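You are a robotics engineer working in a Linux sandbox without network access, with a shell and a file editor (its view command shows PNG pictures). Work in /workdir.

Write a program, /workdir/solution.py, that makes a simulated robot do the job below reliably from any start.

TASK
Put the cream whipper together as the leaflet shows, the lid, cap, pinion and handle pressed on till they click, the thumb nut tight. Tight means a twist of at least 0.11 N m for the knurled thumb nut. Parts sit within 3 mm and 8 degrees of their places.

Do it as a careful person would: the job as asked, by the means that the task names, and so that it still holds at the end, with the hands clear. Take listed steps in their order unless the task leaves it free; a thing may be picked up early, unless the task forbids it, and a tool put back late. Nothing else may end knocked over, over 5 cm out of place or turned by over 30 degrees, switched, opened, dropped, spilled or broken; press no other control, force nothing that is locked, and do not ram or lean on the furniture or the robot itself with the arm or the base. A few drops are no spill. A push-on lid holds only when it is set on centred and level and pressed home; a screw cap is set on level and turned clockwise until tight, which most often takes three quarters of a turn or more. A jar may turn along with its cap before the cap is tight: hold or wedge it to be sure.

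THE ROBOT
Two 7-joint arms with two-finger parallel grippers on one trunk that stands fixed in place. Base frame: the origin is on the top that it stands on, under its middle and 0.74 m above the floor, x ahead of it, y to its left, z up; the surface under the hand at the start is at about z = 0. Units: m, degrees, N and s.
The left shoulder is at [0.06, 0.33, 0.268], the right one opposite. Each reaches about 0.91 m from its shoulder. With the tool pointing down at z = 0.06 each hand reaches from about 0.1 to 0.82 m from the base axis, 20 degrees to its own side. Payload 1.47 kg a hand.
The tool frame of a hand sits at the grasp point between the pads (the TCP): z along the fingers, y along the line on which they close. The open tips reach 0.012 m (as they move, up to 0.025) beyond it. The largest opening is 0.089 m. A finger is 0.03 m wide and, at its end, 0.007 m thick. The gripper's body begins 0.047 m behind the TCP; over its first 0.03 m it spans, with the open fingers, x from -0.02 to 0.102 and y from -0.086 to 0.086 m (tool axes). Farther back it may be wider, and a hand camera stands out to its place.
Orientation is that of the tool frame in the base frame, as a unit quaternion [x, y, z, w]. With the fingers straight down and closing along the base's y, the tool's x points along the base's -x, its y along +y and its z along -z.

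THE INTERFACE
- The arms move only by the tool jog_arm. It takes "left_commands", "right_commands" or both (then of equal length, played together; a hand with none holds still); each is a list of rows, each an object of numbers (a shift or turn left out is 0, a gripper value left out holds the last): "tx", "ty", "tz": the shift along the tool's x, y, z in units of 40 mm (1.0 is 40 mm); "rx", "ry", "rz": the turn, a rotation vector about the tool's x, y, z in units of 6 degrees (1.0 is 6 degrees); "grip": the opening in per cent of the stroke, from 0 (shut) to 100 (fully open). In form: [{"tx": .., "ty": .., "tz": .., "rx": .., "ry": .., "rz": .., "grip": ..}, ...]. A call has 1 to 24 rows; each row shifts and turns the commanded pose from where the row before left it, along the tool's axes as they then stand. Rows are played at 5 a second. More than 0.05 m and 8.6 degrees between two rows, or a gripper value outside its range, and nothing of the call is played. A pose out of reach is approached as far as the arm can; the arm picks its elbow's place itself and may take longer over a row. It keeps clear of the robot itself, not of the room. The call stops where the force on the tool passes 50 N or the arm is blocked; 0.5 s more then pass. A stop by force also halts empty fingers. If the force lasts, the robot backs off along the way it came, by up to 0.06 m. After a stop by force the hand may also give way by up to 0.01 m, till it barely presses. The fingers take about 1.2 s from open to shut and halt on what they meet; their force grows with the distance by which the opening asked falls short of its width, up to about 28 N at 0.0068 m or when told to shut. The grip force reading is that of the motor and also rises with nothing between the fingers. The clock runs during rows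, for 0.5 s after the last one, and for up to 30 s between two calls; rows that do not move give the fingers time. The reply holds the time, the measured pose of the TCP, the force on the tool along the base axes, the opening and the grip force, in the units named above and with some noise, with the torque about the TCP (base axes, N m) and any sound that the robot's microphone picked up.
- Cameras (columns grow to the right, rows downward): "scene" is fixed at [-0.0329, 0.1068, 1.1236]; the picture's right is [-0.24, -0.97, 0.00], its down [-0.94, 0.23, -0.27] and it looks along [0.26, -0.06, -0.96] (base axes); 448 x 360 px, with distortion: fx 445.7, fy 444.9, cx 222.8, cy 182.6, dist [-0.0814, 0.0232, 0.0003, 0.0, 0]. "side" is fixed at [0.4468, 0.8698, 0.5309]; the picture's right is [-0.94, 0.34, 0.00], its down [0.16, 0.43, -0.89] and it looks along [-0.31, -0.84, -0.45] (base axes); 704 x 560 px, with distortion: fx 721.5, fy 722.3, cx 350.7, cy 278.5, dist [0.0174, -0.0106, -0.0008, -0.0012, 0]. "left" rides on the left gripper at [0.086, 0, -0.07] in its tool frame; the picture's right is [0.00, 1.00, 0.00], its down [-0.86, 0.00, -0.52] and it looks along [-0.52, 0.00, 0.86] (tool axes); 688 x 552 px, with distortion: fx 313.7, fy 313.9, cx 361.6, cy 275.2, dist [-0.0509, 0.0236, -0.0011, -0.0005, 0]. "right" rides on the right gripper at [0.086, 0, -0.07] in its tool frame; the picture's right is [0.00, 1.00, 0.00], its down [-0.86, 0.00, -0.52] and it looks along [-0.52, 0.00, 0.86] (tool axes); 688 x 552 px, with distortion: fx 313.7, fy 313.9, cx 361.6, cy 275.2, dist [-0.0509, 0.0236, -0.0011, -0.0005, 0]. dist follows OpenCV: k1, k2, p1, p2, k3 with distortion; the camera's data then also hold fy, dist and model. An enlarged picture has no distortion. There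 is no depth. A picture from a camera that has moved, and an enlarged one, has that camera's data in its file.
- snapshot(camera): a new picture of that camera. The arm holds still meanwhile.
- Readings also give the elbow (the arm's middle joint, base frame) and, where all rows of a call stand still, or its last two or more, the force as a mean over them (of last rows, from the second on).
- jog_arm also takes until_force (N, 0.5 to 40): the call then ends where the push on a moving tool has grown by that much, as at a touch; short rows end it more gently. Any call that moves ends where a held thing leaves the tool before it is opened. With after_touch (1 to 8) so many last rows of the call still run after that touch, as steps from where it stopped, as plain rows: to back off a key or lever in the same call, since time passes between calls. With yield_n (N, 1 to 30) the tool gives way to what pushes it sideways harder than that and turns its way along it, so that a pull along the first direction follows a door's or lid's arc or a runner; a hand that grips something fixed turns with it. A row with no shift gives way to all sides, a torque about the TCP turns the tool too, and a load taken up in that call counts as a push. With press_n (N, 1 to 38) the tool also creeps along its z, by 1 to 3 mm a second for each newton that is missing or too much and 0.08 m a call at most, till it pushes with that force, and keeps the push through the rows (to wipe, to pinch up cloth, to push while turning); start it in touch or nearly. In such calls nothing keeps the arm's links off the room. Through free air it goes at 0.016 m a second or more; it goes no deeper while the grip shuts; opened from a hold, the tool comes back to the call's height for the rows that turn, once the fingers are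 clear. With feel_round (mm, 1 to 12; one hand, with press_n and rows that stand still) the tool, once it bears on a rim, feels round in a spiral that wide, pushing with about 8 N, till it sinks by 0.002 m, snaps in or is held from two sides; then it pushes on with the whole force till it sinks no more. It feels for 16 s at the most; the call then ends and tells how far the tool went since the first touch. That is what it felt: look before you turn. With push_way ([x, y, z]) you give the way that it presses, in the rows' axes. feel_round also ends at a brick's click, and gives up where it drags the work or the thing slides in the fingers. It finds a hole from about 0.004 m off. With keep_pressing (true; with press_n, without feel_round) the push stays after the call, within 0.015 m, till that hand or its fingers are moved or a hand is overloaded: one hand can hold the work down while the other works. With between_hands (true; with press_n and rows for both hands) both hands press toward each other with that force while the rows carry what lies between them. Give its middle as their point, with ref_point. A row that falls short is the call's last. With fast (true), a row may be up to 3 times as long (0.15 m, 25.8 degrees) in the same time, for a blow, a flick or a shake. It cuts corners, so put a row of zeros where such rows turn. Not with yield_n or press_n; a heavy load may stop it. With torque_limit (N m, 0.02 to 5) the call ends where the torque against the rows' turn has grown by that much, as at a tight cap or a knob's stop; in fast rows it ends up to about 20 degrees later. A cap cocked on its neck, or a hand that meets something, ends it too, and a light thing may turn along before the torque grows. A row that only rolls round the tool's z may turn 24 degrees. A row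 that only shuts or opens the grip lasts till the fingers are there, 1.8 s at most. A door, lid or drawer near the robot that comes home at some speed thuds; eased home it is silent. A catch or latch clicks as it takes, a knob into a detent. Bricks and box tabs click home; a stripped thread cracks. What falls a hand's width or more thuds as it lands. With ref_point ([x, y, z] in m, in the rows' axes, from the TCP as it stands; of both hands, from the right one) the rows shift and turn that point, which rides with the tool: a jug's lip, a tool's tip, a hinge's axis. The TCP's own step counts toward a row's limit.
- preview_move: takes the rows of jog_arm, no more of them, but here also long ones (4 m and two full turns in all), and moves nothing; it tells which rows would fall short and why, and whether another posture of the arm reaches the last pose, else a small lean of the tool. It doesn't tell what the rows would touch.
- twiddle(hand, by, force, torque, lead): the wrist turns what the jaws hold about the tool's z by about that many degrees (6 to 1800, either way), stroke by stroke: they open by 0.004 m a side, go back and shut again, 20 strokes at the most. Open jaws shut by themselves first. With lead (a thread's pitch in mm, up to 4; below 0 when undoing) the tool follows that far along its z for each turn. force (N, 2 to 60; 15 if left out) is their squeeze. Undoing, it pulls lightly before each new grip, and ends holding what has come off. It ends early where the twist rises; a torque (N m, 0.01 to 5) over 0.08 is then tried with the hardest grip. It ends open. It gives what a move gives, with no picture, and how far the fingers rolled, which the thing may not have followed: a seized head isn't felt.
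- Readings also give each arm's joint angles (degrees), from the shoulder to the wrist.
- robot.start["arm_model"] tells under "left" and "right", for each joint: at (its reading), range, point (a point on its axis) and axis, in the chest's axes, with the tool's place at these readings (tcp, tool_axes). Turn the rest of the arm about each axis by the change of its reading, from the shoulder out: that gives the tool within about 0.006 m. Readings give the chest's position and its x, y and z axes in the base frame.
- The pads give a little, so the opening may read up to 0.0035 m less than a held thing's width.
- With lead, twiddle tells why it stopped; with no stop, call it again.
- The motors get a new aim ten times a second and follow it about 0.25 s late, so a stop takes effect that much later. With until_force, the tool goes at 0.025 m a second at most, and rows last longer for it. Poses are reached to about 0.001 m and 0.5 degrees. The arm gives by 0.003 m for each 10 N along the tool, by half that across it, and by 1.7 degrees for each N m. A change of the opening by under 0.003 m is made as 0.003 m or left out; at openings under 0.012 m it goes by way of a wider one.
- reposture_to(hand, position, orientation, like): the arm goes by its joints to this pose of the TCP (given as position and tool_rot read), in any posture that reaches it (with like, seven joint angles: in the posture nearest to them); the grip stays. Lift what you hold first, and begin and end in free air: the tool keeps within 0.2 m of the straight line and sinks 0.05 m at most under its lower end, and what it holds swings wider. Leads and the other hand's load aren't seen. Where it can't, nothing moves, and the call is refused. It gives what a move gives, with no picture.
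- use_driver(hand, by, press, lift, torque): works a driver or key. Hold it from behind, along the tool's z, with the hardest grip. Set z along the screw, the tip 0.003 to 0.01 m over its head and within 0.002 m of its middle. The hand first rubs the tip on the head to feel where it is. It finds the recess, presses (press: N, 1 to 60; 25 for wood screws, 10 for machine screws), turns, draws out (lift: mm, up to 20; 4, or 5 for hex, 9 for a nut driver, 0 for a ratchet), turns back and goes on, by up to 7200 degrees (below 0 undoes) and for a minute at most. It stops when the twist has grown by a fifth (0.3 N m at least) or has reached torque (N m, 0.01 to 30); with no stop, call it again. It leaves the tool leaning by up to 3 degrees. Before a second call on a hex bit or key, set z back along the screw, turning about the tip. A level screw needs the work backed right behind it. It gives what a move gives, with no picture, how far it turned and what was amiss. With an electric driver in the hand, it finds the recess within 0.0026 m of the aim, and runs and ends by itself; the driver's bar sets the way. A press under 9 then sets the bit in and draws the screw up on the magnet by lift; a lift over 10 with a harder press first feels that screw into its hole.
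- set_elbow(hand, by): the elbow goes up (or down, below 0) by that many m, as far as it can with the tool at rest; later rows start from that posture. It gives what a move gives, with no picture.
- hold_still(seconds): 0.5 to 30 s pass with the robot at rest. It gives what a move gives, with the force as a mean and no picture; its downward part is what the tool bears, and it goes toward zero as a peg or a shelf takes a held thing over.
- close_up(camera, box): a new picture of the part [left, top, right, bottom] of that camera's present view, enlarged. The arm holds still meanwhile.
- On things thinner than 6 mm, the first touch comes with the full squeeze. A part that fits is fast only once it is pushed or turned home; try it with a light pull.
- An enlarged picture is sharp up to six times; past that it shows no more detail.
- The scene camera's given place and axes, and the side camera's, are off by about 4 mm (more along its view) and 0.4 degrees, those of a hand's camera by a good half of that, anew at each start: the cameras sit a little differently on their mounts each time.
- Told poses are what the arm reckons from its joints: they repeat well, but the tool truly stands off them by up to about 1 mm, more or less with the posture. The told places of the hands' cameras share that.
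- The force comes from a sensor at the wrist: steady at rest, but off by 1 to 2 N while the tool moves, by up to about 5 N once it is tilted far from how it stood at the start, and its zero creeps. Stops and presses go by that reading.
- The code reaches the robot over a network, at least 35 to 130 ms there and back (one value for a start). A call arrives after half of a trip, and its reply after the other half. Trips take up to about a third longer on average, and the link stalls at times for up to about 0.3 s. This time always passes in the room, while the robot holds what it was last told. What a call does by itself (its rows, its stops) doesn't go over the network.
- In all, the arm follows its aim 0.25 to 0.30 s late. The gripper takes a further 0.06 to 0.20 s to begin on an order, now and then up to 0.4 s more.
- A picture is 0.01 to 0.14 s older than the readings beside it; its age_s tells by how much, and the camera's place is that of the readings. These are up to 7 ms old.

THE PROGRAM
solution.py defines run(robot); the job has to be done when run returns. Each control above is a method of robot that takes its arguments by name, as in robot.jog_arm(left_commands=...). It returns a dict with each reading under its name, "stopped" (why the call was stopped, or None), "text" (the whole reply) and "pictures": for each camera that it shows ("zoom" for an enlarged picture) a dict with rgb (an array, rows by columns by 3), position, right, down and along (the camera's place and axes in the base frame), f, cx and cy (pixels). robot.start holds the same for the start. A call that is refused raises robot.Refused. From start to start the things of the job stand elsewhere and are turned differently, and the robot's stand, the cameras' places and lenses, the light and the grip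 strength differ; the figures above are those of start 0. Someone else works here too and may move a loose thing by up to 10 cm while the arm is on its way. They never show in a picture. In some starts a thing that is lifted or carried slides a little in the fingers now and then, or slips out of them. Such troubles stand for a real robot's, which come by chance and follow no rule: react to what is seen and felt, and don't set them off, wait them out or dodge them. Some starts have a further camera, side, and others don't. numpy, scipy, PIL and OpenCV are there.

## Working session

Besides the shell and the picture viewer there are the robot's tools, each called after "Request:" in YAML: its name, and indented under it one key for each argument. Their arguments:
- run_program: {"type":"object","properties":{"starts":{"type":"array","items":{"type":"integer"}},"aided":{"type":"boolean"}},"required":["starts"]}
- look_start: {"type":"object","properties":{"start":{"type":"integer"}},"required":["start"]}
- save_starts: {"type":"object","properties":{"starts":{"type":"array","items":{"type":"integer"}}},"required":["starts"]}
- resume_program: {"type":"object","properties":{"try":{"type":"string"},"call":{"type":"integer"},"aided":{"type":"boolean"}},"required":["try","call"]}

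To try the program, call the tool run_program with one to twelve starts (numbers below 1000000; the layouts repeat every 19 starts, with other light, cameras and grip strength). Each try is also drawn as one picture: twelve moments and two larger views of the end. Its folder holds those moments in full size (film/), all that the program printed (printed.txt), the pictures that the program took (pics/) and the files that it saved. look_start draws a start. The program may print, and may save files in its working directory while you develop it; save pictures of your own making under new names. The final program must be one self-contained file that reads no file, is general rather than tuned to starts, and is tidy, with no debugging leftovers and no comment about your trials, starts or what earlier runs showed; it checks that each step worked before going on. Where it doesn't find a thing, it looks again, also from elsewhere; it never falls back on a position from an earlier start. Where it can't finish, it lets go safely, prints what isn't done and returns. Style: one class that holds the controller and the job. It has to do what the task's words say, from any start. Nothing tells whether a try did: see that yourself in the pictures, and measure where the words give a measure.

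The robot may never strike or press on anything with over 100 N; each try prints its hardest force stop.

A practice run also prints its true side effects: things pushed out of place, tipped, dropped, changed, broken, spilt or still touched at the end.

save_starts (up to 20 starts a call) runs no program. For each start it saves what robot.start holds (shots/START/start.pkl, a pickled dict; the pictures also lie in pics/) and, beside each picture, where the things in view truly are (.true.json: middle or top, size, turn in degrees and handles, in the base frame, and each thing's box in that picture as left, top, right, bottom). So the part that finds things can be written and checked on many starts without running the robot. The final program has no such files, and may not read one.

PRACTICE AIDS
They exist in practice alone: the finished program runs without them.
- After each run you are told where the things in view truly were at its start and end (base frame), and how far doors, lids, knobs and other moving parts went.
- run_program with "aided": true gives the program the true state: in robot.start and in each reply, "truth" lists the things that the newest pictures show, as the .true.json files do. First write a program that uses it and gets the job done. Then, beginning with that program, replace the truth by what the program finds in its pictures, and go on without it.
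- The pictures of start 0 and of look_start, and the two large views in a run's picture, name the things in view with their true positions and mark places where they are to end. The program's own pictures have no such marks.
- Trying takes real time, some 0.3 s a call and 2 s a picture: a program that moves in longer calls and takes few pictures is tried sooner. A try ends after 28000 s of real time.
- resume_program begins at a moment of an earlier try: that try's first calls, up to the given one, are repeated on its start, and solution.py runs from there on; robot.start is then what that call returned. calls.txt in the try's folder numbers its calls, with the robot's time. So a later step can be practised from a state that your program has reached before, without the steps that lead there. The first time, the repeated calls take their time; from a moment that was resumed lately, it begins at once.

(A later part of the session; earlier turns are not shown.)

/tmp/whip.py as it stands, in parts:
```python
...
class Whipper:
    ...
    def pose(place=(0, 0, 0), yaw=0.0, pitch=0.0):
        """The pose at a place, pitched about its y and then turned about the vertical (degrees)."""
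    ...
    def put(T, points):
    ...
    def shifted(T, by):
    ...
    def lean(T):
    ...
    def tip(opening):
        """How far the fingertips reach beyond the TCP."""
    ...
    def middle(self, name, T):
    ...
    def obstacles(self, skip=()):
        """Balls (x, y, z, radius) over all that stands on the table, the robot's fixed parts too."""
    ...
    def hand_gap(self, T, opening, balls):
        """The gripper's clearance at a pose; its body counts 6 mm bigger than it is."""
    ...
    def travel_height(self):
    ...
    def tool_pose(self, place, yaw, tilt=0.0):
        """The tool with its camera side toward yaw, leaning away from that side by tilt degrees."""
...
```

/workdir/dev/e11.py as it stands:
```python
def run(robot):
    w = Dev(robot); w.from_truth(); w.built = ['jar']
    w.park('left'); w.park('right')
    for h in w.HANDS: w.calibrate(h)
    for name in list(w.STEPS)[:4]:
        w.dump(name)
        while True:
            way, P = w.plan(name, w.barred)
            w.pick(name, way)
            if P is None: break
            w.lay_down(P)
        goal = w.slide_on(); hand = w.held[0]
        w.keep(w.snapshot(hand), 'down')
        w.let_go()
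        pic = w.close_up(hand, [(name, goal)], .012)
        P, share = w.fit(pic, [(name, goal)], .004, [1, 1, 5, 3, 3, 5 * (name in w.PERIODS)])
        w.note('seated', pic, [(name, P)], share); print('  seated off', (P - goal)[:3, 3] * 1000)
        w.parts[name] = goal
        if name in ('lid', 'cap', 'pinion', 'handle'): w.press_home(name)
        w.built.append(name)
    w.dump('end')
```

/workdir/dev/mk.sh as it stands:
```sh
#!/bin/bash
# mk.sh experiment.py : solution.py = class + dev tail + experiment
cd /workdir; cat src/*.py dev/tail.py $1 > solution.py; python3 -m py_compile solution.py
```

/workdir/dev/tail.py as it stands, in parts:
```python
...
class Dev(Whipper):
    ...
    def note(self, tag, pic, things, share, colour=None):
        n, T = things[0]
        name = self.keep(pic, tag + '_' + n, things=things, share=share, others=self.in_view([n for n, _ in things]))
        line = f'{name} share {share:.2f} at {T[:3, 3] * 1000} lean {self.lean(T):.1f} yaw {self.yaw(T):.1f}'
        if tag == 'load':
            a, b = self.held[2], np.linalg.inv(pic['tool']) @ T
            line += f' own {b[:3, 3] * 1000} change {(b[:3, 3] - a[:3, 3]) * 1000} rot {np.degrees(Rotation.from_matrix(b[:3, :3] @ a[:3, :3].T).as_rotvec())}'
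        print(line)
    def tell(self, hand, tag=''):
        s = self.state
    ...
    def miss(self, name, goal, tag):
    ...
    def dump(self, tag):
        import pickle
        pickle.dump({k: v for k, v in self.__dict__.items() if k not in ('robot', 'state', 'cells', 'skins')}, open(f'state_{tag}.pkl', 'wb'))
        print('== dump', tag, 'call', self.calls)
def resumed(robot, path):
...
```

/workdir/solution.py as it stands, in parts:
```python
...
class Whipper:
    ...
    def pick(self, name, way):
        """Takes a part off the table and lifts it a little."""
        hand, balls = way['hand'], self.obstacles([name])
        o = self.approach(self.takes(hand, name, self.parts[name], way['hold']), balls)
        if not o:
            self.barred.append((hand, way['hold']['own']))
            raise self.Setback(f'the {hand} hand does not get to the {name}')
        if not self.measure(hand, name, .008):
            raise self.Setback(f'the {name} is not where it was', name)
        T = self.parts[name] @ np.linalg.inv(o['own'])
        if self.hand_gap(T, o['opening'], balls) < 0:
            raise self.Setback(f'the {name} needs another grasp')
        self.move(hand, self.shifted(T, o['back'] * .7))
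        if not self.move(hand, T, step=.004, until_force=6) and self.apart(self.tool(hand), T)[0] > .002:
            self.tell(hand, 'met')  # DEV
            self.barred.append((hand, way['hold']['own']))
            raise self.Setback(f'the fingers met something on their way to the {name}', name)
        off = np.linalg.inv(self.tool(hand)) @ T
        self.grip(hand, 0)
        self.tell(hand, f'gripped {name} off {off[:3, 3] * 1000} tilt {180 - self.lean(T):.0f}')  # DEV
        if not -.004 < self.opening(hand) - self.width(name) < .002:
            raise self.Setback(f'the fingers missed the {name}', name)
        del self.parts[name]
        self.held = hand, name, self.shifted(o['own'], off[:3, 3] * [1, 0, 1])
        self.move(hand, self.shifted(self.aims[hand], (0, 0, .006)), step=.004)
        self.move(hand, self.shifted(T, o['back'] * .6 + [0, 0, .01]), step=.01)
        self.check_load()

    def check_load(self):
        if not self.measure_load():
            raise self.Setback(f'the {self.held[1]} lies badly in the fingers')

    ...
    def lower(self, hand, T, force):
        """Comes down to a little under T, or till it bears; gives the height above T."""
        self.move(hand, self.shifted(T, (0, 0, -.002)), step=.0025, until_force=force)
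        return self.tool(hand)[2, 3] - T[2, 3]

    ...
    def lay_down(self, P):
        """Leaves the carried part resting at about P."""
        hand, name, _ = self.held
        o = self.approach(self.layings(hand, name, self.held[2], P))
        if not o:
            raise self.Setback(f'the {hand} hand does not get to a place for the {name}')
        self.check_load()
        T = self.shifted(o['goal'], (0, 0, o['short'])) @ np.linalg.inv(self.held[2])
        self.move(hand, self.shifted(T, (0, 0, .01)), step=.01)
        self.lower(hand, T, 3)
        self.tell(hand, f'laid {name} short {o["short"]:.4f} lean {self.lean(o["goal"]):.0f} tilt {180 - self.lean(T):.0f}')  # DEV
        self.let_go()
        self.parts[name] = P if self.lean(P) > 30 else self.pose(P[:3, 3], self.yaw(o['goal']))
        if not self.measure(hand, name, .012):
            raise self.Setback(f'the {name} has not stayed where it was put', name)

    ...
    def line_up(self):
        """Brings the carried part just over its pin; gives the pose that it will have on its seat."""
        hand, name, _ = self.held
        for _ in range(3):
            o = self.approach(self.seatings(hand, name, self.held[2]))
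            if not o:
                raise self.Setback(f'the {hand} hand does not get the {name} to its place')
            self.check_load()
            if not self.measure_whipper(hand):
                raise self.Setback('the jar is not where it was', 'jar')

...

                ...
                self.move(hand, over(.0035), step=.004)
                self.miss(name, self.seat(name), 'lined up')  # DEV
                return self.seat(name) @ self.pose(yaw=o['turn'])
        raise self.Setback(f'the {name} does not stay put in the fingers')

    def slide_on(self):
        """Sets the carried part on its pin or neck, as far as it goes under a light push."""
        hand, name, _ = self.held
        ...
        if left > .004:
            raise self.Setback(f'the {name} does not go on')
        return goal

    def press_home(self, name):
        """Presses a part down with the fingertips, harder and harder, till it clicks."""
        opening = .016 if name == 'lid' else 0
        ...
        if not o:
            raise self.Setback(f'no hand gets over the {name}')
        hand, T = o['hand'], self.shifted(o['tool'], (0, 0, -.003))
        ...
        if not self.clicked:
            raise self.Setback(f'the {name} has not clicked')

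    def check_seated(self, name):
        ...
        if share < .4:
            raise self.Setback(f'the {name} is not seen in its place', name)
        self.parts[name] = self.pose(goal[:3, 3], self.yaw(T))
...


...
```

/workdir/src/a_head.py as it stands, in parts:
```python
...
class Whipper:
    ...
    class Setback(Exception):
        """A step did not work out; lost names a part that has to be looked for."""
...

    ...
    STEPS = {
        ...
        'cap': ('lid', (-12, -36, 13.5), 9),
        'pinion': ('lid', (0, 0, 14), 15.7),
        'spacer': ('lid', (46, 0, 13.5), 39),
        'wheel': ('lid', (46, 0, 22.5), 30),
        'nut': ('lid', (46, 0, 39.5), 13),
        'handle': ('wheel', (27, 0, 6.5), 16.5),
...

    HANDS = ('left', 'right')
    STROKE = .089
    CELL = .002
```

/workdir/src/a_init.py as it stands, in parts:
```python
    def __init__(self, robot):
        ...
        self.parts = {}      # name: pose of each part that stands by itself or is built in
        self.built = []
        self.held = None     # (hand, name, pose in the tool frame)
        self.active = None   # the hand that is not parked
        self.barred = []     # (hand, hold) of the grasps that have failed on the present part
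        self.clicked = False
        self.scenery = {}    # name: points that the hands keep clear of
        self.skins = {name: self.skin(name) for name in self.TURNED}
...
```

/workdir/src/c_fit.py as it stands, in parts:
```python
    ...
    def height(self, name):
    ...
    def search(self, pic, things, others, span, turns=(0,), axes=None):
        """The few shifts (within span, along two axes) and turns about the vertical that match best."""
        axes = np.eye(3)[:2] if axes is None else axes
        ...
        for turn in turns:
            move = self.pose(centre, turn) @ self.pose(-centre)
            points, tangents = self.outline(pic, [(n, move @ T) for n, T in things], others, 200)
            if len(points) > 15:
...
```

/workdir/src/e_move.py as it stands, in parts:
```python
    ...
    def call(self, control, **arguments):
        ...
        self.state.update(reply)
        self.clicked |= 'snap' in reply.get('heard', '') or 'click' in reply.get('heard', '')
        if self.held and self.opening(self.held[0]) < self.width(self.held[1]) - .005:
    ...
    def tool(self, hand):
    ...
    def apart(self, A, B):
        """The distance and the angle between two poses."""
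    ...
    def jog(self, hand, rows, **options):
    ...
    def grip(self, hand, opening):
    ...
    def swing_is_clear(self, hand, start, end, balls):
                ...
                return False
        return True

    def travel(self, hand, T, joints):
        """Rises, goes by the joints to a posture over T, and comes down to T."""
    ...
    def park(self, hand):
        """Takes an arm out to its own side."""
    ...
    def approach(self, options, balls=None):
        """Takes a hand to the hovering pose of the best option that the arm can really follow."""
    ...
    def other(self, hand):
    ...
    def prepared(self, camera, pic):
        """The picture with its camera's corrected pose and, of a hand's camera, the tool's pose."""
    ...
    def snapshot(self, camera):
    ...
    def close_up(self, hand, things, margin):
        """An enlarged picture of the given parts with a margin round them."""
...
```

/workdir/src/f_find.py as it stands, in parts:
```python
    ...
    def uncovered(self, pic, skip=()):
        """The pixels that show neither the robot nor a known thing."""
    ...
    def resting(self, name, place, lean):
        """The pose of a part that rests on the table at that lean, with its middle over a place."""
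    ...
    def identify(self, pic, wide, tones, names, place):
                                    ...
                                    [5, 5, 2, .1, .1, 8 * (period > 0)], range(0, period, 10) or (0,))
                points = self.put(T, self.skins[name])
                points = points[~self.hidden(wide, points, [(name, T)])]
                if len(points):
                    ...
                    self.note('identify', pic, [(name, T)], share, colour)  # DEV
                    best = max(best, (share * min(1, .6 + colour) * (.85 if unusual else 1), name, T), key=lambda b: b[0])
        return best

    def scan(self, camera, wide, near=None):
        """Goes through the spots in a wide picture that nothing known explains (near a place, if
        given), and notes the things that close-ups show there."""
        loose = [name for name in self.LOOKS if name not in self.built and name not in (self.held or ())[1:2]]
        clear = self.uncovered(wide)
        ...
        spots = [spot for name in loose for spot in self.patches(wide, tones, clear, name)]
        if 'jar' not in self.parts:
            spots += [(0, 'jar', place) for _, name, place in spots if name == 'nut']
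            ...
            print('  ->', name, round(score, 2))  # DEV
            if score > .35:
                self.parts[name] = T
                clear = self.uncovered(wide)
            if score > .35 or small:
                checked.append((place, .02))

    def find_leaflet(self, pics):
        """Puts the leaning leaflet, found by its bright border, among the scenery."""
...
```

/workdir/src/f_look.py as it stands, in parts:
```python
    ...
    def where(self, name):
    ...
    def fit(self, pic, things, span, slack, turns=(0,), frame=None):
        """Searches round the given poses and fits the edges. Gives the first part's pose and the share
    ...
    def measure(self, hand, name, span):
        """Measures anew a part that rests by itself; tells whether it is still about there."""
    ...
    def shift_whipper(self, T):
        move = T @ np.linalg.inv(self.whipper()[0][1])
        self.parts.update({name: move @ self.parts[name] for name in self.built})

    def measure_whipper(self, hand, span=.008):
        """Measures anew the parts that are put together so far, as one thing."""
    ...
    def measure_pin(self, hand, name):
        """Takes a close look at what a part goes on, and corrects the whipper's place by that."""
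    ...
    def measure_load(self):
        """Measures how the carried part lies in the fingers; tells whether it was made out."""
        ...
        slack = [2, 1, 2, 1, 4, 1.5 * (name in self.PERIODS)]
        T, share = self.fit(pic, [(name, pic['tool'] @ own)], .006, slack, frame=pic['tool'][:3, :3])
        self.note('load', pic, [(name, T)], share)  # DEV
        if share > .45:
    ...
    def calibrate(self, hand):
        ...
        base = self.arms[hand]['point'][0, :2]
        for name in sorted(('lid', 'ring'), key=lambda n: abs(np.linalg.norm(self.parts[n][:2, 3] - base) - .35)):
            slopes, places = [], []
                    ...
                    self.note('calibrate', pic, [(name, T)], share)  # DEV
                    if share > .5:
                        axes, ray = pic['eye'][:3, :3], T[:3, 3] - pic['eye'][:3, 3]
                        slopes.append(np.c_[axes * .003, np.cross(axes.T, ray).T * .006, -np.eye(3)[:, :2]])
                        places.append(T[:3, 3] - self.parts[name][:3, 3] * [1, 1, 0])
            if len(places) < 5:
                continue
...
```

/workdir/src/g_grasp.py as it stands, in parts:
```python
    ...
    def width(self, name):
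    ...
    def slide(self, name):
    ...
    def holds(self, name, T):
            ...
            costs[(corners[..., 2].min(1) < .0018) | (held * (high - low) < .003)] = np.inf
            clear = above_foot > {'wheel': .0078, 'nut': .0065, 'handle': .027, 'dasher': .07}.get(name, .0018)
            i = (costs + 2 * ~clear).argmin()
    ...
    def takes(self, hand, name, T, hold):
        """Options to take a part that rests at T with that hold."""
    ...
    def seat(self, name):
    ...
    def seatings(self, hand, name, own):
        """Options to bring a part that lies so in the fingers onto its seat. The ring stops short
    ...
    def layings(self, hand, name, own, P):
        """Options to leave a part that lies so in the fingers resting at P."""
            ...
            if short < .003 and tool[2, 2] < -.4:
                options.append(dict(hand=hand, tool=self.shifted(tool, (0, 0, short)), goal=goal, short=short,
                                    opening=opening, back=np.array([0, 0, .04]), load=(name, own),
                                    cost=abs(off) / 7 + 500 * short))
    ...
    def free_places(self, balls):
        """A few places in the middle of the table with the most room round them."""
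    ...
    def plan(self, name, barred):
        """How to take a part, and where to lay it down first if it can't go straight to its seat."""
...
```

```bash
cd /workdir && python3 - <<'EOF'
import re
def sub(f, a, b):
    s=open(f).read(); assert s.count(a)==1, (f, a, s.count(a)); open(f,'w').write(s.replace(a,b))
sub('src/a_head.py', "'pinion': ('lid', (0, 0, 14), 15.7),", "'pinion': ('lid', (0, 0, 14.5), 15.2),")
sub('src/a_head.py', "'wheel': ('lid', (46, 0, 22.5), 30),", "'wheel': ('lid', (46, 0, 23.3), 29.2),")
sub('src/a_head.py', "'nut': ('lid', (46, 0, 39.5), 13),", "'nut': ('lid', (46, 0, 40.5), 12),")
sub('src/g_grasp.py', "'nut': .0065,", "'nut': .008,")
sub('src/a_init.py', "        self.built = []\n", "        self.scores = {}     # name: how well a loose thing matched when it was found\n        self.built = []\n        self.placed = None   # the part that is on its pin, but not yet known to be home\n")
sub('src/a_init.py', "        self.clicked = False\n", "        self.fast = False    # whether the present part has clicked or is tight\n")
sub('src/e_move.py', "self.clicked |= 'snap' in reply.get('heard', '') or 'click' in reply.get('heard', '')", "self.fast |= any(sound in (reply.get('heard') or '') for sound in ('snap', 'click'))")
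sub('src/c_fit.py', """(within span, along two axes) and turns about the vertical that match best.""", """(within span, along two axes) and turns in their plane that match best.""")
sub('src/c_fit.py', """            move = self.pose(centre, turn) @ self.pose(-centre)
""", """            move = self.pose(centre)
            move[:3, :3] = Rotation.from_rotvec(np.radians(turn) * np.cross(*axes)).as_matrix()
            move = move @ self.pose(-centre)
""")
sub('src/f_look.py', """        T, share = self.fit(pic, [(name, pic['tool'] @ own)], .006, slack, frame=pic['tool'][:3, :3])
""", """        for span, turns in ((.006, (0,)), (.014, range(-40, 41, 8))):
            T, share = self.fit(pic, [(name, pic['tool'] @ own)], span, slack, turns, pic['tool'][:3, :3])
            if share > .55:
                break
""")
sub('src/f_find.py', """                    best = max(best, (share * min(1, .6 + colour) * (.85 if unusual else 1), name, T), key=lambda b: b[0])
""", """                    score = share * min(1, .6 + colour) * (.85 if unusual else 1)
                    if score > max(best[0], self.scores.get(name, 0) - .1, .45 if name in self.SMALL else .38):
                        best = score, name, T
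""")
sub('src/f_find.py', """                points = self.put(T, self.skins[name])
                points = points[~self""", """                if name not in self.SMALL:
                    T, share = self.fit(pic, [(name, T)], .008, [5, 5, 2, .1, .1, 8 * (period > 0)], (0,))
                points = self.put(T, self.skins[name])
                points = points[~self""")
sub('src/f_find.py', """            if score > .35:
                self.parts[name] = T
                clear = self.uncovered(wide)
            if score > .35 or small:
""", """            if name:
                self.parts[name], self.scores[name] = T, score
                clear = self.uncovered(wide)
            if name or small:
""")
sub('src/f_find.py', "if 'jar' not in self.parts:", "if 'jar' in loose and 'jar' not in self.parts:")
EOF
cat > src/h_handle.py <<'EOF'

    # ------------------------------------------------------------------ handling the parts

    def pick(self, name, way):
        """Takes a part off the table and lifts it a little."""
        hand, balls = way['hand'], self.obstacles([name])
        o = self.approach(self.takes(hand, name, self.parts[name], way['hold']), balls)
        if not o:
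            self.barred.append((hand, way['hold']['own']))
            raise self.Setback(f'the {hand} hand does not get to the {name}')
        if not self.measure(hand, name, .008):
            raise self.Setback(f'the {name} is not where it was', name)
        T = self.parts[name] @ np.linalg.inv(o['own'])
        if self.hand_gap(T, o['opening'], balls) < 0:
            raise self.Setback(f'the {name} needs another grasp')
        self.move(hand, self.shifted(T, o['back'] * .7))
        if not self.move(hand, T, step=.004, until_force=6) and self.apart(self.tool(hand), T)[0] > .002:
            self.tell(hand, 'met')  # DEV
            self.barred.append((hand, way['hold']['own']))
            raise self.Setback(f'the fingers met something on their way to the {name}', name)
        off = np.linalg.inv(self.tool(hand)) @ T
        self.grip(hand, 0)
        self.tell(hand, f'gripped {name} off {off[:3, 3] * 1000} tilt {180 - self.lean(T):.0f}')  # DEV
        if not -.004 < self.opening(hand) - self.width(name) < .002:
            raise self.Setback(f'the fingers missed the {name}', name)
        del self.parts[name]
        self.held = hand, name, self.shifted(o['own'], off[:3, 3] * [1, 0, 1])
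        self.move(hand, self.shifted(self.aims[hand], (0, 0, .006)), step=.004)
        self.move(hand, self.shifted(T, o['back'] * .6 + [0, 0, .01]), step=.01)
        self.check_load()

    def check_load(self):
        if not self.measure_load():
            raise self.Setback(f'the {self.held[1]} lies badly in the fingers', self.held[1])

    def rise(self, hand, by, step=.035):
        self.move(hand, self.shifted(self.aims[hand], (0, 0, by)), step)

    def withdraw(self, hand):
        """Takes a hand up and off whatever it touches."""
        self.rise(hand, .02, .006)
        self.aims[hand] = self.tool(hand)
        self.rise(hand, .04)

    def let_go(self):
        hand, name, _ = self.held
        self.parts[name], self.held = self.where(name), None
        self.grip(hand, self.width(name) + .009)
        self.withdraw(hand)

    def lower(self, hand, T, force):
        """Comes down to a little under T, or till it bears; gives the height above T."""
        self.move(hand, self.shifted(T, (0, 0, -.002)), step=.0025, until_force=force)
        return self.tool(hand)[2, 3] - T[2, 3]

    def push(self, hand, force, rows=7, way=(0, 0, -1), **options):
        """Presses down with a force; gives how far the tool sank."""
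        before = self.tool(hand)
        self.jog(hand, [{}] * rows, press_n=force, push_way=(way @ before[:3, :3]).tolist(), **options)
        self.aims[hand] = self.tool(hand)
        return before[2, 3] - self.tool(hand)[2, 3]

    def lay_down(self, poses):
        """Leaves the carried part resting at about one of the poses."""
        hand, name, own = self.held
        o = self.approach([o for P in poses for o in self.layings(hand, name, own, P)])
        if not o:
            raise self.Setback(f'the {hand} hand does not get to a place for the {name}', name)
        gap = .01 if self.measure_load() else .035
        T = self.shifted(o['goal'], (0, 0, o['short'])) @ np.linalg.inv(self.held[2])
        self.move(hand, self.shifted(T, (0, 0, gap)), step=.01)
        self.lower(hand, T, 3)
        self.tell(hand, f'laid {name} short {o["short"]:.4f} lean {self.lean(o["goal"]):.0f} tilt {180 - self.lean(T):.0f}')  # DEV
        self.let_go()
        P = o['rest']
        self.parts[name] = P if self.lean(P) > 30 else self.pose(P[:3, 3], self.yaw(o['goal']))
        if not self.measure(hand, name, .012):
            raise self.Setback(f'the {name} has not stayed where it was put', name)

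    def fetch(self, name):
        """Gets a part into a hand so that it can go to its seat, laying it down on the way if need be."""
        for _ in range(4):
            way, P = self.plan(name, self.barred)
            self.pick(name, way)
            if P is None:
                return
            self.lay_down([P])
        raise self.Setback(f'the {name} does not get into a useful grasp')

    # ------------------------------------------------------------------ putting a part in its place

    def line_up(self):
        """Brings the carried part just over its pin; gives the pose that it will have on its seat."""
        hand, name, _ = self.held
        for _ in range(3):
            o = self.approach(self.seatings(hand, name, self.held[2]))
            if not o:
                raise self.Setback(f'the {hand} hand does not get the {name} to its place', name)
            self.check_load()
            self.check_whipper(hand)

            def over(gap):
                goal = self.seat(name) @ self.pose(yaw=o['turn'])
                return self.shifted(goal, (0, 0, self.slide(name) + gap)) @ np.linalg.inv(self.held[2])

            way, angle = self.apart(over(o['short'] - self.slide(name)), o['tool'])
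            if way < .008 and angle < 7 and self.move(hand, over(.014), step=.015):
                self.check_load()
                if name != 'wheel':
                    self.measure_pin(hand, name)
                self.move(hand, over(.0035), step=.004)
                self.miss(name, self.seat(name), 'lined up')  # DEV
                return self.seat(name) @ self.pose(yaw=o['turn'])
        raise self.Setback(f'the {name} does not stay put in the fingers')

    def slide_on(self):
        """Sets the carried part on its pin or neck, as far as it goes under a light push."""
        hand, name, _ = self.held
        goal = self.line_up()
        T = self.shifted(goal, (0, 0, self.THREAD * (name == 'nut'))) @ np.linalg.inv(self.held[2])
        left, felt = self.lower(hand, T, 5), False
        self.miss(name, goal, 'touch')  # DEV
        if name == 'ring':
            return goal
        for _ in range(8):
            if left < .0025:
                break
            sunk = self.push(hand, 7, 10, yield_n=1.5)
            self.miss(name, goal, 'pushed')  # DEV
            if sunk < .0005 and left > .004 and not felt:
                sunk, felt = self.push(hand, 9, feel_round=2.5), True
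                self.miss(name, goal, 'felt')  # DEV
            left = self.tool(hand)[2, 3] - T[2, 3]
            if sunk < .0005:
                break
        if left > .004:
            raise self.Setback(f'the {name} does not go on')
        return goal

    def press_home(self, name):
        """Presses a part down with the fingertips, harder and harder, till it clicks."""
        opening = .016 if name == 'lid' else 0
        top = self.put(self.seat(name), [0, 0, .0135 if name == 'lid' else self.height(name)])
        o = self.approach([dict(hand=hand, tool=self.tool_pose(top + [0, 0, self.tip(opening) + .003], yaw),
                                opening=opening, back=np.array([0, 0, .03]), cost=2 * (hand != self.active))
                           for hand in self.HANDS for yaw in range(0, 360, 20)])
        if not o:
            raise self.Setback(f'no hand gets over the {name}')
        hand, T = o['hand'], self.shifted(o['tool'], (0, 0, -.003))
        self.move(hand, self.shifted(T, (0, 0, .012)), step=.01)
        self.lower(hand, T, 3)
        for force in (8, 14, 20, 26, 32, 38):
            if not self.fast:
                self.push(hand, force, yield_n=2)
                self.tell(hand, f'pressed {force} left {(self.tool(hand)[2, 3] - T[2, 3]) * 1000:.1f} side {(self.tool(hand) - T)[:2, 3] * 1000}')  # DEV
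        self.withdraw(hand)
        if not self.fast:
            self.check_seated(name)
            raise self.Setback(f'the {name} has not clicked')

    def screw_down(self, hand):
        """Runs the nut, which lies between the fingers, down its stud till it is tight."""
        for _ in range(7):
            reply = self.call('twiddle', hand=hand, by=900, lead=1.0, torque=self.TWIST, force=20)
            self.tell(hand, f'twiddled {(self.tool(hand)[:3, 3] - self.seat("nut")[:3, 3]) * 1000}')  # DEV
            if reply['stopped']:
                break
        self.aims[hand], self.fast = self.tool(hand), 'twist' in (reply['stopped'] or '')
        self.withdraw(hand)

    def check_whipper(self, hand):
        if not self.measure_whipper(hand):
            raise self.Setback('the jar is not where it was', 'jar')

    def check_seated(self, name):
        """Measures the whipper and the part that was put on it; tells whether that is in its place."""
        hand = self.active
        self.check_whipper(hand)
        goal = self.parts[name]
        pic = self.close_up(hand, [(name, goal)], .012)
        T, share = self.fit(pic, [(name, goal)], .003, [1, 1, 4, 2, 2, 5 * (name in self.PERIODS)])
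        self.note('seated', pic, [(name, T)], share)  # DEV
        print('  seated off', (T - goal)[:3, 3] * 1000, 'yaw', self.yaw(np.linalg.inv(self.seat(name)) @ T))  # DEV
        if share < .4:
            raise self.Setback(f'the {name} is not seen in its place', name)
        self.parts[name] = self.pose(goal[:3, 3], self.yaw(T))
        return self.apart(T, goal)[0] < .0025 and self.lean(T) < 4
EOF
cat > src/i_job.py <<'EOF'

    # ------------------------------------------------------------------ the job

    def look_at(self, place, yaw, height=.34):
        """Points a hand's camera down at a place; gives that hand, or None if none gets there."""
        options = []
        for hand, off in itertools.product(self.held[:1] if self.held else self.HANDS, range(-45, 46, 15)):
            T = self.pose((*place[:2], 0), yaw + off) @ self.tool_pose((-.08, 0, height), 0, 28)
            options.append(dict(hand=hand, tool=T, opening=self.STROKE, back=np.zeros(3),
                                cost=abs(off) / 30 + (hand != self.active)))
        return (self.approach(options) or {}).get('hand')

    def survey(self):
        """Finds the leaflet, the parts and what else stands on the table."""
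        pics = [self.prepared(camera, pic) for camera, pic in self.robot.start['pictures'].items()]
        self.find_leaflet(pics)
        for i, (*place, yaw) in enumerate(self.VIEWS):
            if i > 3 and all(name in self.parts for name in ('jar', *self.STEPS)):
                break
            hand = self.look_at(place, yaw)
            if hand:
                pics.append(self.snapshot(hand))
                if not self.scenery:
                    self.find_leaflet(pics)
                self.scan(hand, pics[-1])
        if 'jar' not in self.parts:
            raise self.Setback('the jar is not found')
        self.built = ['jar']

    def find(self, name):
        """Looks for a loose part, round the place where it was last and then all over the table."""
        last = self.parts.pop(name, None)
        self.scores.pop(name, None)
        views = [] if last is None else [(*last[:2, 3], yaw, last[:3, 3]) for yaw in (0, 120, -120)]
        for *place, yaw, near in views[:1] + [(*v, None) for v in self.VIEWS[:4]] + views[1:] + [(*v, None) for v in self.VIEWS[4:]]:
            hand = self.look_at(place, yaw)
            if hand:
                self.scan(hand, self.snapshot(hand), near)
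            if name in self.parts:
                return
        raise self.Setback(f'the {name} is not found')

    def find_whipper(self):
        """Looks for the jar, with all that is on it, round the place where it was."""
        for yaw in (0, 120, -120, 60, 180, -60):
            hand = self.look_at(self.parts['jar'][:3, 3], yaw, .38)
            if hand and self.measure_whipper(hand, .11) and self.measure_whipper(hand):
                return
        raise self.Setback('the jar is not found', 'jar')

    def put_aside(self):
        """Lays the carried part on a free spot of the table."""
        name = self.held[1]
        self.lay_down([self.pose(place, yaw) @ self.resting(name, (0, 0, 0), lean)
                       for place in self.free_places(self.obstacles()) for lean in self.RESTS.get(name, (0,))
                       for yaw in (range(0, 360, 45) if 30 < lean < 150 else (0,))])

    def recover(self, setback):
        """Gets the hand clear after a setback, and finds what was lost."""
        hand, lost = self.active, getattr(setback, 'lost', None)
        if hand and self.tool(hand)[2, 3] < self.travel_height():
            if not self.held and self.state[hand + '_finger_force'] > 3:
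                self.grip(hand, min(self.opening(hand) + .012, self.STROKE))
            self.withdraw(hand)
        if lost == 'jar':
            self.find_whipper()
        elif self.held and lost:
            self.put_aside()
        elif lost:
            self.placed = None
            self.find(lost)

    def persist(self, step, *arguments):
        """Does a step, again and again if need be, setting things right after each setback."""
        setback = None
        for _ in range(self.TRIES):
            try:
                if setback:
                    self.recover(setback)
                return step(*arguments)
            except (self.Setback, self.robot.Refused) as caught:
                setback = caught
                print(f'Setback: {setback}.')
        raise setback

    def mount(self, name):
        """Takes a part from wherever it is to its place, and makes it fast there."""
        if self.placed != name:
            if not self.held:
                if name not in self.parts:
                    self.find(name)
                self.fetch(name)
            self.fast, hand = False, self.active
            goal = self.slide_on()
            if name == 'nut':
                self.held = None
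                self.screw_down(hand)
            else:
                self.let_go()
            self.parts[name], self.placed = goal, name
        if name in self.CLICKS and not self.fast:
            self.press_home(name)
        if not self.check_seated(name):
            raise self.Setback(f'the {name} does not sit right')
        self.built.append(name)
        self.placed, self.barred = None, []

    def assemble(self):
        """The whole job; prints what is left undone."""
        try:
            self.persist(self.survey)
            for hand in (self.active, self.other(self.active)):
                self.persist(self.calibrate, hand)
            for name in self.STEPS:
                self.dump(name)  # DEV
                self.persist(self.mount, name)
        except (self.Setback, self.robot.Refused):
            self.give_up()
        for hand in self.HANDS:
            self.park(hand)
        undone = [name for name in self.STEPS if name not in self.built]
        print(f'Not done: {", ".join(undone)}.' if undone else 'The whipper is put together.')

    def give_up(self):
        """Sets down what is still held."""
        for _ in range(2):
            try:
                if self.held:
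                    self.put_aside()
            except (self.Setback, self.robot.Refused) as setback:
                print(f'Setback: {setback}.')
EOF
python3 - <<'EOF'
def sub(f, a, b):
    s=open(f).read(); assert s.count(a)==1, (f, a, s.count(a)); open(f,'w').write(s.replace(a,b))
import os; os.chdir('/workdir')
sub('src/g_grasp.py', "goal=goal, short=short,\n", "goal=goal, short=short, rest=P,\n")
sub('src/a_init.py', "    HANDS = ('left', 'right')\n", """    # The places (x, y) that the survey looks down at, and the way that the camera faces there.
    VIEWS = ((.38, .34, 0), (.35, .05, 0), (.35, -.1, 0), (.38, -.34, 0), (.15, .15, 180), (.15, -.15, 180),
             (.25, .5, 90), (.25, -.5, -90), (.42, -.15, 90), (.42, .15, -90))

    HANDS = ('left', 'right')
    THREAD = .007
    TWIST = .14
    TRIES = 9
""")
sub('src/f_look.py', "for name in self.built})", "for name in self.parts if name in (*self.built, self.placed)})")
sub('src/f_look.py', """                    if share > .5:
                        axes, ray = pic['eye'][:3, :3], T[:3, 3] - pic['eye'][:3, 3]
                        slopes.append(np.c_[axes * .003, np.cross(axes.T, ray).T * .006, -np.eye(3)[:, :2]])
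                        places.append(T[:3, 3] - self.parts[name][:3, 3] * [1, 1, 0])
""", """                    if share < .35:
                        raise self.Setback(f'the {name} is not where it was', name)
                    if share > .5:
                        axes, ray = pic['eye'][:3, :3], T[:3, 3] - pic['eye'][:3, 3]
                        slopes.append(np.c_[axes * .003, np.cross(axes.T, ray).T * .006, -np.eye(3)[:, :2]])
                        places.append(T[:3, 3] - self.parts[name][:3, 3] * [1, 1, 0])
""")
sub('src/f_look.py', """                return True
        return False
""", """                return
        raise self.Setback(f'the views of the {hand} camera do not agree')
""")
sub('src/f_look.py', "for name in sorted(('lid', 'ring'), key=", "for name in sorted(self.parts.keys() & {'lid', 'ring'}, key=")
sub('src/f_find.py', "name not in (self.held or ())[1:2]]", "name not in (self.placed, *(self.held or ())[1:2])]")
EOF
cat > dev/e13.py <<'EOF'
def run(robot):
    w = resumed(robot, '021_start8/state_nut'); w.fast = False; w.placed = None; w.scores = {}
    for name in ('nut', 'handle'):
        w.dump(name)
        if name == 'handle': w.find('handle'); w.dump('found')
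        w.persist(w.mount, name)
    w.dump('end')
EOF
dev/mk.sh dev/e13.py
```

```text
Traceback (most recent call last):
  File "<stdin>", line 5, in <module>
  File "<stdin>", line 2, in sub
AssertionError: ('src/a_init.py', "    HANDS = ('left', 'right')\n", 0)
```

Request:
resume_program:
  try: "021_start8"
  call: 300
  aided: true

```text
start 8: the program crashed; ended at 460 s after 0 calls; force stops 0; side effects: none; picture: runs/022_start8/film.png
truly, at the start (base frame, m): whipper jar middle [0.284, -0.006, 0.055], turned -44.0 degrees; wooden dasher middle [0.398, 0.198, 0.062], turned -161.0 degrees; rubber sealing ring middle [0.45, 0.383, 0.004], turned -99.0 degrees; black spacer middle [0.492, -0.295, 0.005], turned -62.0 degrees; crank wheel middle [0.367, -0.367, 0.012], turned 160.0 degrees; whipper lid middle [0.333, -0.195, 0.028], turned -14.0 degrees; strainer cap middle [0.485, -0.028, 0.009], turned 151.0 degrees; brass pinion middle [0.225, 0.259, 0.01], turned 97.0 degrees; knurled thumb nut middle [0.208, -0.186, 0.008], turned 2.0 degrees; crank handle middle [0.247, 0.155, 0.009], turned 133.0 degrees; whipper leaflet middle [0.66, 0.184, 0.133], turned -93.0 degrees
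truly, at the end (base frame, m): whipper jar middle [0.285, -0.008, 0.055], turned -44.0 degrees; wooden dasher middle [0.285, -0.008, 0.071], turned 118.0 degrees; rubber sealing ring middle [0.284, -0.009, 0.098], turned -44.0 degrees; black spacer middle [0.318, -0.039, 0.121], turned -3.0 degrees; crank wheel middle [0.318, -0.04, 0.137], turned -44.0 degrees; whipper lid middle [0.285, -0.008, 0.13], turned -44.0 degrees; strainer cap middle [0.251, -0.025, 0.125], turned 57.0 degrees; brass pinion middle [0.285, -0.008, 0.131], turned -44.0 degrees; knurled thumb nut middle [0.208, -0.186, 0.008], turned 2.0 degrees; crank handle middle [0.247, 0.155, 0.009], turned 133.0 degrees; whipper leaflet middle [0.66, 0.184, 0.133], turned -93.0 degrees
Traceback (most recent call last):
  File "solution.py", line 1547, in run
    w.persist(w.mount, name)
    ~~~~~~~~~^^^^^^^^^^^^^^^
  File "solution.py", line 1422, in persist
    for _ in range(self.TRIES):
                   ^^^^^^^^^^
AttributeError: 'Dev' object has no attribute 'TRIES'. Did you mean: 'GRIPS'?
```

```bash
cd /workdir && grep -n "HANDS = \|TRIES\|VIEWS =\|rest=P" src/*.py; grep -n "self.placed" src/*.py | head -20; ls runs | tail -3
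```

```text
src/a_head.py:99:    HANDS = ('left', 'right')
src/g_grasp.py:94:                options.append(dict(hand=hand, tool=self.shifted(tool, (0, 0, short)), goal=goal, short=short, rest=P,
src/i_job.py:76:        for _ in range(self.TRIES):
src/a_init.py:19:        self.placed = None   # the part that is on its pin, but not yet known to be home
src/i_job.py:70:            self.placed = None
src/i_job.py:88:        if self.placed != name:
src/i_job.py:100:            self.parts[name], self.placed = goal, name
src/i_job.py:106:        self.placed, self.barred = None, []
020_start8
021_start8
022_start8
```

```bash
cd /workdir && cat > dev/sub.py <<'EOF'
def sub(f, a, b):
    f='/workdir/'+f; s=open(f).read(); assert s.count(a)==1, (f, a, s.count(a)); open(f,'w').write(s.replace(a,b))
EOF
PYTHONPATH=dev python3 - <<'EOF'
from sub import sub
sub('src/a_head.py', "    HANDS = ('left', 'right')\n", """    # The places (x, y) that the survey looks down at, and the way that the camera faces there.
    VIEWS = ((.38, .34, 0), (.35, .05, 0), (.35, -.1, 0), (.38, -.34, 0), (.15, .15, 180), (.15, -.15, 180),
             (.25, .5, 90), (.25, -.5, -90), (.42, -.15, 90), (.42, .15, -90))

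    HANDS = ('left', 'right')
    THREAD = .007
    TWIST = .14
    TRIES = 9
""")
sub('src/f_look.py', "for name in self.built})", "for name in self.parts if name in (*self.built, self.placed)})")
sub('src/f_look.py', """                    if share > .5:
                        axes, ray""", """                    if share < .35:
                        raise self.Setback(f'the {name} is not where it was', name)
                    if share > .5:
                        axes, ray""")
sub('src/f_look.py', """                return True
        return False
""", """                return
        raise self.Setback(f'the views of the {hand} camera do not agree')
""")
sub('src/f_look.py', "for name in sorted(('lid', 'ring'), key=", "for name in sorted(self.parts.keys() & {'lid', 'ring'}, key=")
sub('src/f_find.py', "name not in (self.held or ())[1:2]]", "name not in (self.placed, *(self.held or ())[1:2])]")
EOF
dev/mk.sh dev/e13.py && echo built
```

```text
built
```

Request:
resume_program:
  try: "021_start8"
  call: 300
  aided: true

```text
start 8: the program ran to its end; ended at 727 s after 78 calls; force stops 0; side effects: none; picture: runs/023_start8/film.png
truly, at the start (base frame, m): whipper jar middle [0.284, -0.006, 0.055], turned -44.0 degrees; wooden dasher middle [0.398, 0.198, 0.062], turned -161.0 degrees; rubber sealing ring middle [0.45, 0.383, 0.004], turned -99.0 degrees; black spacer middle [0.492, -0.295, 0.005], turned -62.0 degrees; crank wheel middle [0.367, -0.367, 0.012], turned 160.0 degrees; whipper lid middle [0.333, -0.195, 0.028], turned -14.0 degrees; strainer cap middle [0.485, -0.028, 0.009], turned 151.0 degrees; brass pinion middle [0.225, 0.259, 0.01], turned 97.0 degrees; knurled thumb nut middle [0.208, -0.186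, 0.008], turned 2.0 degrees; crank handle middle [0.247, 0.155, 0.009], turned 133.0 degrees; whipper leaflet middle [0.66, 0.184, 0.133], turned -93.0 degrees
truly, at the end (base frame, m): whipper jar middle [0.285, -0.008, 0.055], turned -44.0 degrees; rubber sealing ring middle [0.285, -0.009, 0.098], turned -44.0 degrees; crank wheel middle [0.318, -0.039, 0.137], turned -43.0 degrees; whipper lid middle [0.285, -0.008, 0.13], turned -44.0 degrees; strainer cap middle [0.252, -0.026, 0.125], turned 57.0 degrees; brass pinion middle [0.285, -0.008, 0.131], turned -44.0 degrees; knurled thumb nut middle [0.319, -0.04, 0.151], turned -30.0 degrees; crank handle middle [0.338, -0.058, 0.158], turned -54.0 degrees; whipper leaflet middle [0.66, 0.184, 0.133], turned -93.0 degrees
```

```bash
cd /workdir && cut -c1-230 runs/023_start8/log.txt
```

```text
== dump nut call 300
k062_measure_nut share 0.70 at [ 207.8  -187.04    0.02] lean 0.0 yaw 2.0
  gripped nut off [ 0.1   0.24 -0.92] tilt 0 l t 479.9 F [0.0, -0.3, 0.9] M [-0.03, -0.04, 0.01] w 0.0248
k063_load_nut share 0.85 at [ 208.29 -187.44   39.98] lean 0.3 yaw 2.2 own [ 0.87 -0.62 33.75] change [ 0.78 -0.62  0.97] rot [ 0.05 -0.21 -0.  ]
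k064_load_nut share 0.80 at [317.1  -40.4  204.84] lean 0.1 yaw -43.6 own [ 0.95 -0.66 33.73] change [ 0.07 -0.04 -0.02] rot [0.08 0.14 0.  ]
k065_whipper_lid share 0.58 at [285.05  -8.29 102.55] lean 0.1 yaw -43.6
k066_load_nut share 0.83 at [316.48 -40.27 168.3 ] lean 0.3 yaw -43.6 own [ 0.82 -0.67 33.8 ] change [-0.13 -0.01  0.08] rot [-0.02 -0.18 -0.  ]
k067_pin_lid share 0.57 at [284.81  -8.6  102.75] lean 0.1 yaw -43.6
      pin moved [-0.24 -0.31  0.2 ]
  lined up nut miss [ 0.21  0.01 14.9 ] aim-off [ 0.35 -0.1  -0.59] tilt 0 l t 491.9 F [-0.2, 0.3, -0.3] M [-0.05, -0.03, 0.01] w 0.0248
   > 324 jog_arm 493.4 ['stopped in row 4 (left hand): touch']
  touch nut miss [ 0.41 -0.19 11.1 ] aim-off [0. 0. 0.] tilt 0 l t 493.4 F [-0.1, 1.0, -0.5] M [-0.02, -0.04, 0.01] w 0.0248
  pushed nut miss [0.7  0.94 6.31] aim-off [0. 0. 0.] tilt 0 l t 496.0 F [-1.5, 3.3, 7.8] M [0.05, 0.03, 0.01] w 0.0248
   > 326 twiddle 557.8 ['fingers rolled: 900.0', 'strokes: 7']
  twiddled [ 0.84  0.03 37.71] l t 557.8 F [-0.4, 0.2, 0.0] M [-0.03, -0.05, 0.0] w 0.0379
   > 327 twiddle 620.8 ['fingers rolled: 900.0', 'strokes: 7']
  twiddled [ 0.74  0.33 34.61] l t 620.8 F [-0.2, 0.4, -0.4] M [-0.06, -0.03, 0.01] w 0.0379
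   > 328 twiddle 657.1 ['fingers rolled: 343.0', 'strokes: 5', 'stopped: the twist at the wrist rose to the torque asked for']
  twiddled [ 0.94  0.03 33.51] l t 657.1 F [-0.1, 0.2, -0.2] M [-0.04, -0.01, 0.0] w 0.0377
k068_whipper_lid share 0.62 at [285.66  -8.39 102.54] lean 0.2 yaw -43.6
k069_seated_nut share 0.71 at [318.58 -40.02 143.59] lean 0.2 yaw -43.6
  seated off [-0.28  0.07  0.44] yaw -0.0005000107865618688
== dump handle call 332
spot handle [0.26 0.16 0.  ] 0.76
k070_identify_handle share 0.90 at [223.51 145.86   5.34] lean 86.0 yaw 18.9
k071_identify_handle share 0.47 at [259.44 156.92   0.01] lean 0.0 yaw -0.0
  -> handle 0.9
== dump found call 338
k072_measure_handle share 0.91 at [223.5  145.95   6.1 ] lean 86.0 yaw 18.9
  gripped handle off [ 0.04 -0.15  0.  ] tilt 0 r t 684.3 F [-0.7, 0.6, 0.4] M [-0.09, -0.11, 0.01] w 0.02
k073_load_handle share 0.81 at [223.51 146.58  47.21] lean 86.2 yaw 19.0 own [42.65  0.18 21.01] change [-0.32  0.18 -0.99] rot [-0.57  0.23  0.  ]
k074_load_handle share 0.81 at [339.84 -60.03 197.27] lean 0.1 yaw 137.2 own [42.94  0.2  20.51] change [ 0.29  0.02 -0.5 ] rot [-0.65 -0.08 -0.  ]
k075_whipper_lid share 0.57 at [287.55  -9.13 102.85] lean 0.4 yaw -43.7
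k076_load_handle share 0.84 at [340.93 -60.   162.09] lean 0.2 yaw 137.4 own [42.9   0.2  20.59] change [-0.04  0.01  0.08] rot [-0.74 -0.13 -0.  ]
k077_pin_lid share 0.60 at [286.95  -8.9  102.75] lean 0.4 yaw -43.7
      pin moved [-0.6   0.24 -0.1 ]
  lined up handle miss [ 0.68  0.05 20.36] aim-off [ 0.78 -0.07  0.3 ] tilt 86 r t 700.6 F [-0.4, 0.5, 0.6] M [-0.08, -0.08, 0.04] w 0.02
   > 362 jog_arm 703.4 ['stopped in row 9 (right hand): touch']
  touch handle miss [-0.32  1.25  0.8 ] aim-off [0. 0. 0.] tilt 86 r t 703.4 F [-1.0, 1.1, 1.7] M [0.03, 0.01, 0.02] w 0.02
   > 372 jog_arm 718.5 ['stopped in row 6 (right hand): touch']
  pressed 8 left -0.1 side [1.66 1.07] r t 720.5 F [0.6, -0.6, 7.8] M [-0.07, -0.03, 0.02] w 0.0
   > 374 jog_arm 722.6 ['heard: snap']
  pressed 14 left -1.5 side [2.76 0.47] r t 722.6 F [-0.3, -2.1, 14.0] M [-0.07, -0.04, 0.06] w 0.0
k078_whipper_lid share 0.65 at [285.59  -8.4  102.36] lean 0.4 yaw -43.4
k079_seated_handle share 0.92 at [338.77 -57.99 131.09] lean 0.3 yaw 136.7
  seated off [ 0.29  0.49 -0.66] yaw -179.99955048917022
== dump end call 378
```

View /workdir/runs/023_start8/film.png

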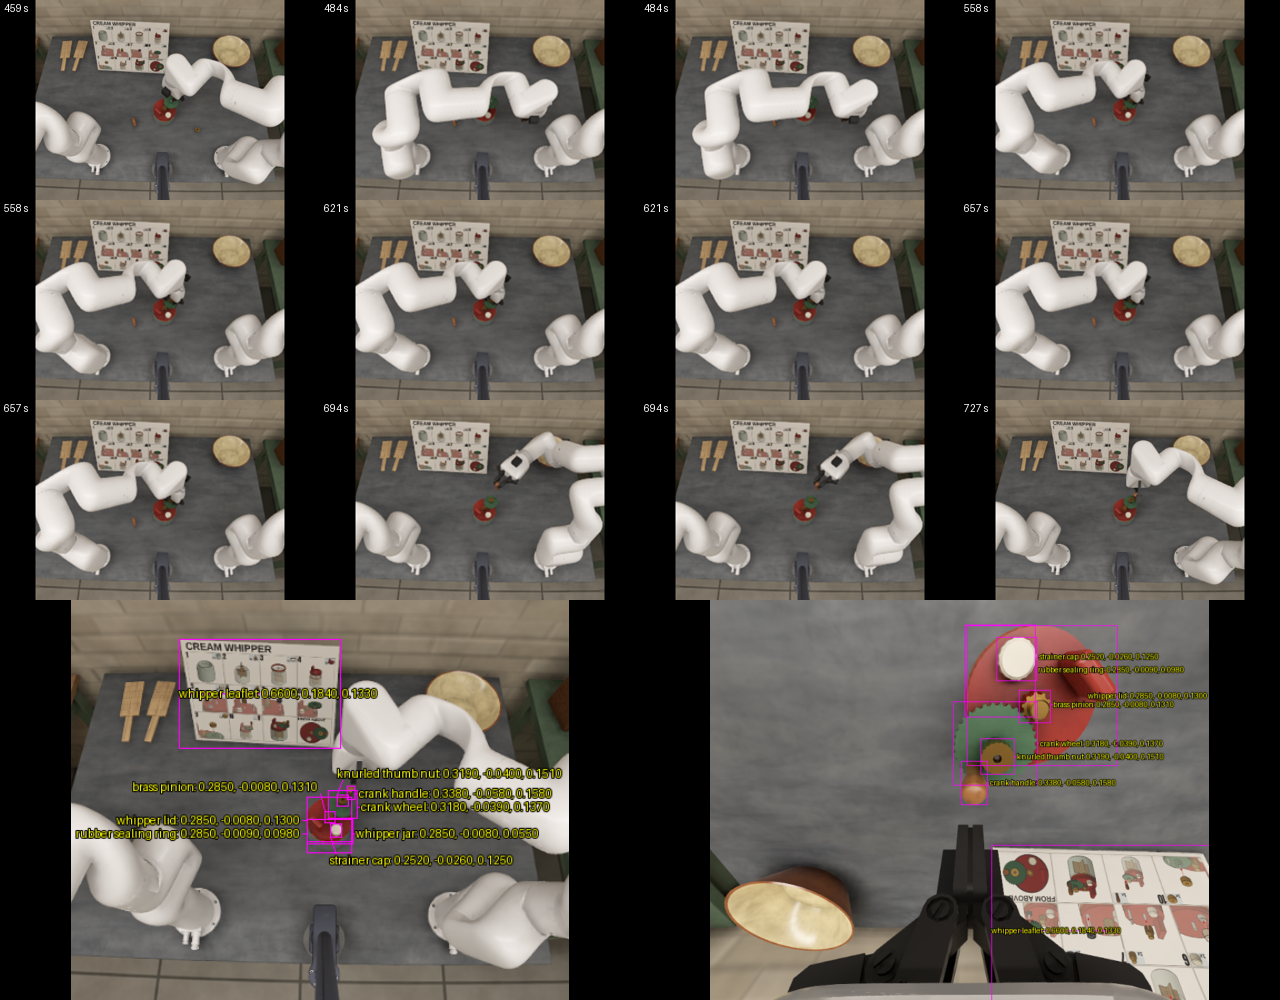

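```bash
cd /workdir && df -h . | tail -1 && du -sh runs && PYTHONPATH=dev python3 - <<'EOF'
from sub import sub
sub('dev/tail.py', "        print(line)\n", """        for t in self.state.get('truth', []):
            if t['name'].split()[-1] == n and tag != 'identify':
                line += f' ERR {(self.middle(n, T) - t["centre"]) * 1000} tilt {t["tilt"]}'
        print(line)
""")
sub('dev/tail.py', "        print('== dump', tag, 'call', self.calls)", "        print('== dump', tag, 'call', self.calls, 't', self.state['t'], 'cpu', round(time.process_time()))")
EOF
cat > dev/full.py <<'EOF'
def run(robot):
    w = Dev(robot)
    w.assemble()
    w.dump('end')
EOF
dev/mk.sh dev/full.py
```

```text
/dev/vda        252G  2.2G   79G   3% /
684M	runs
```

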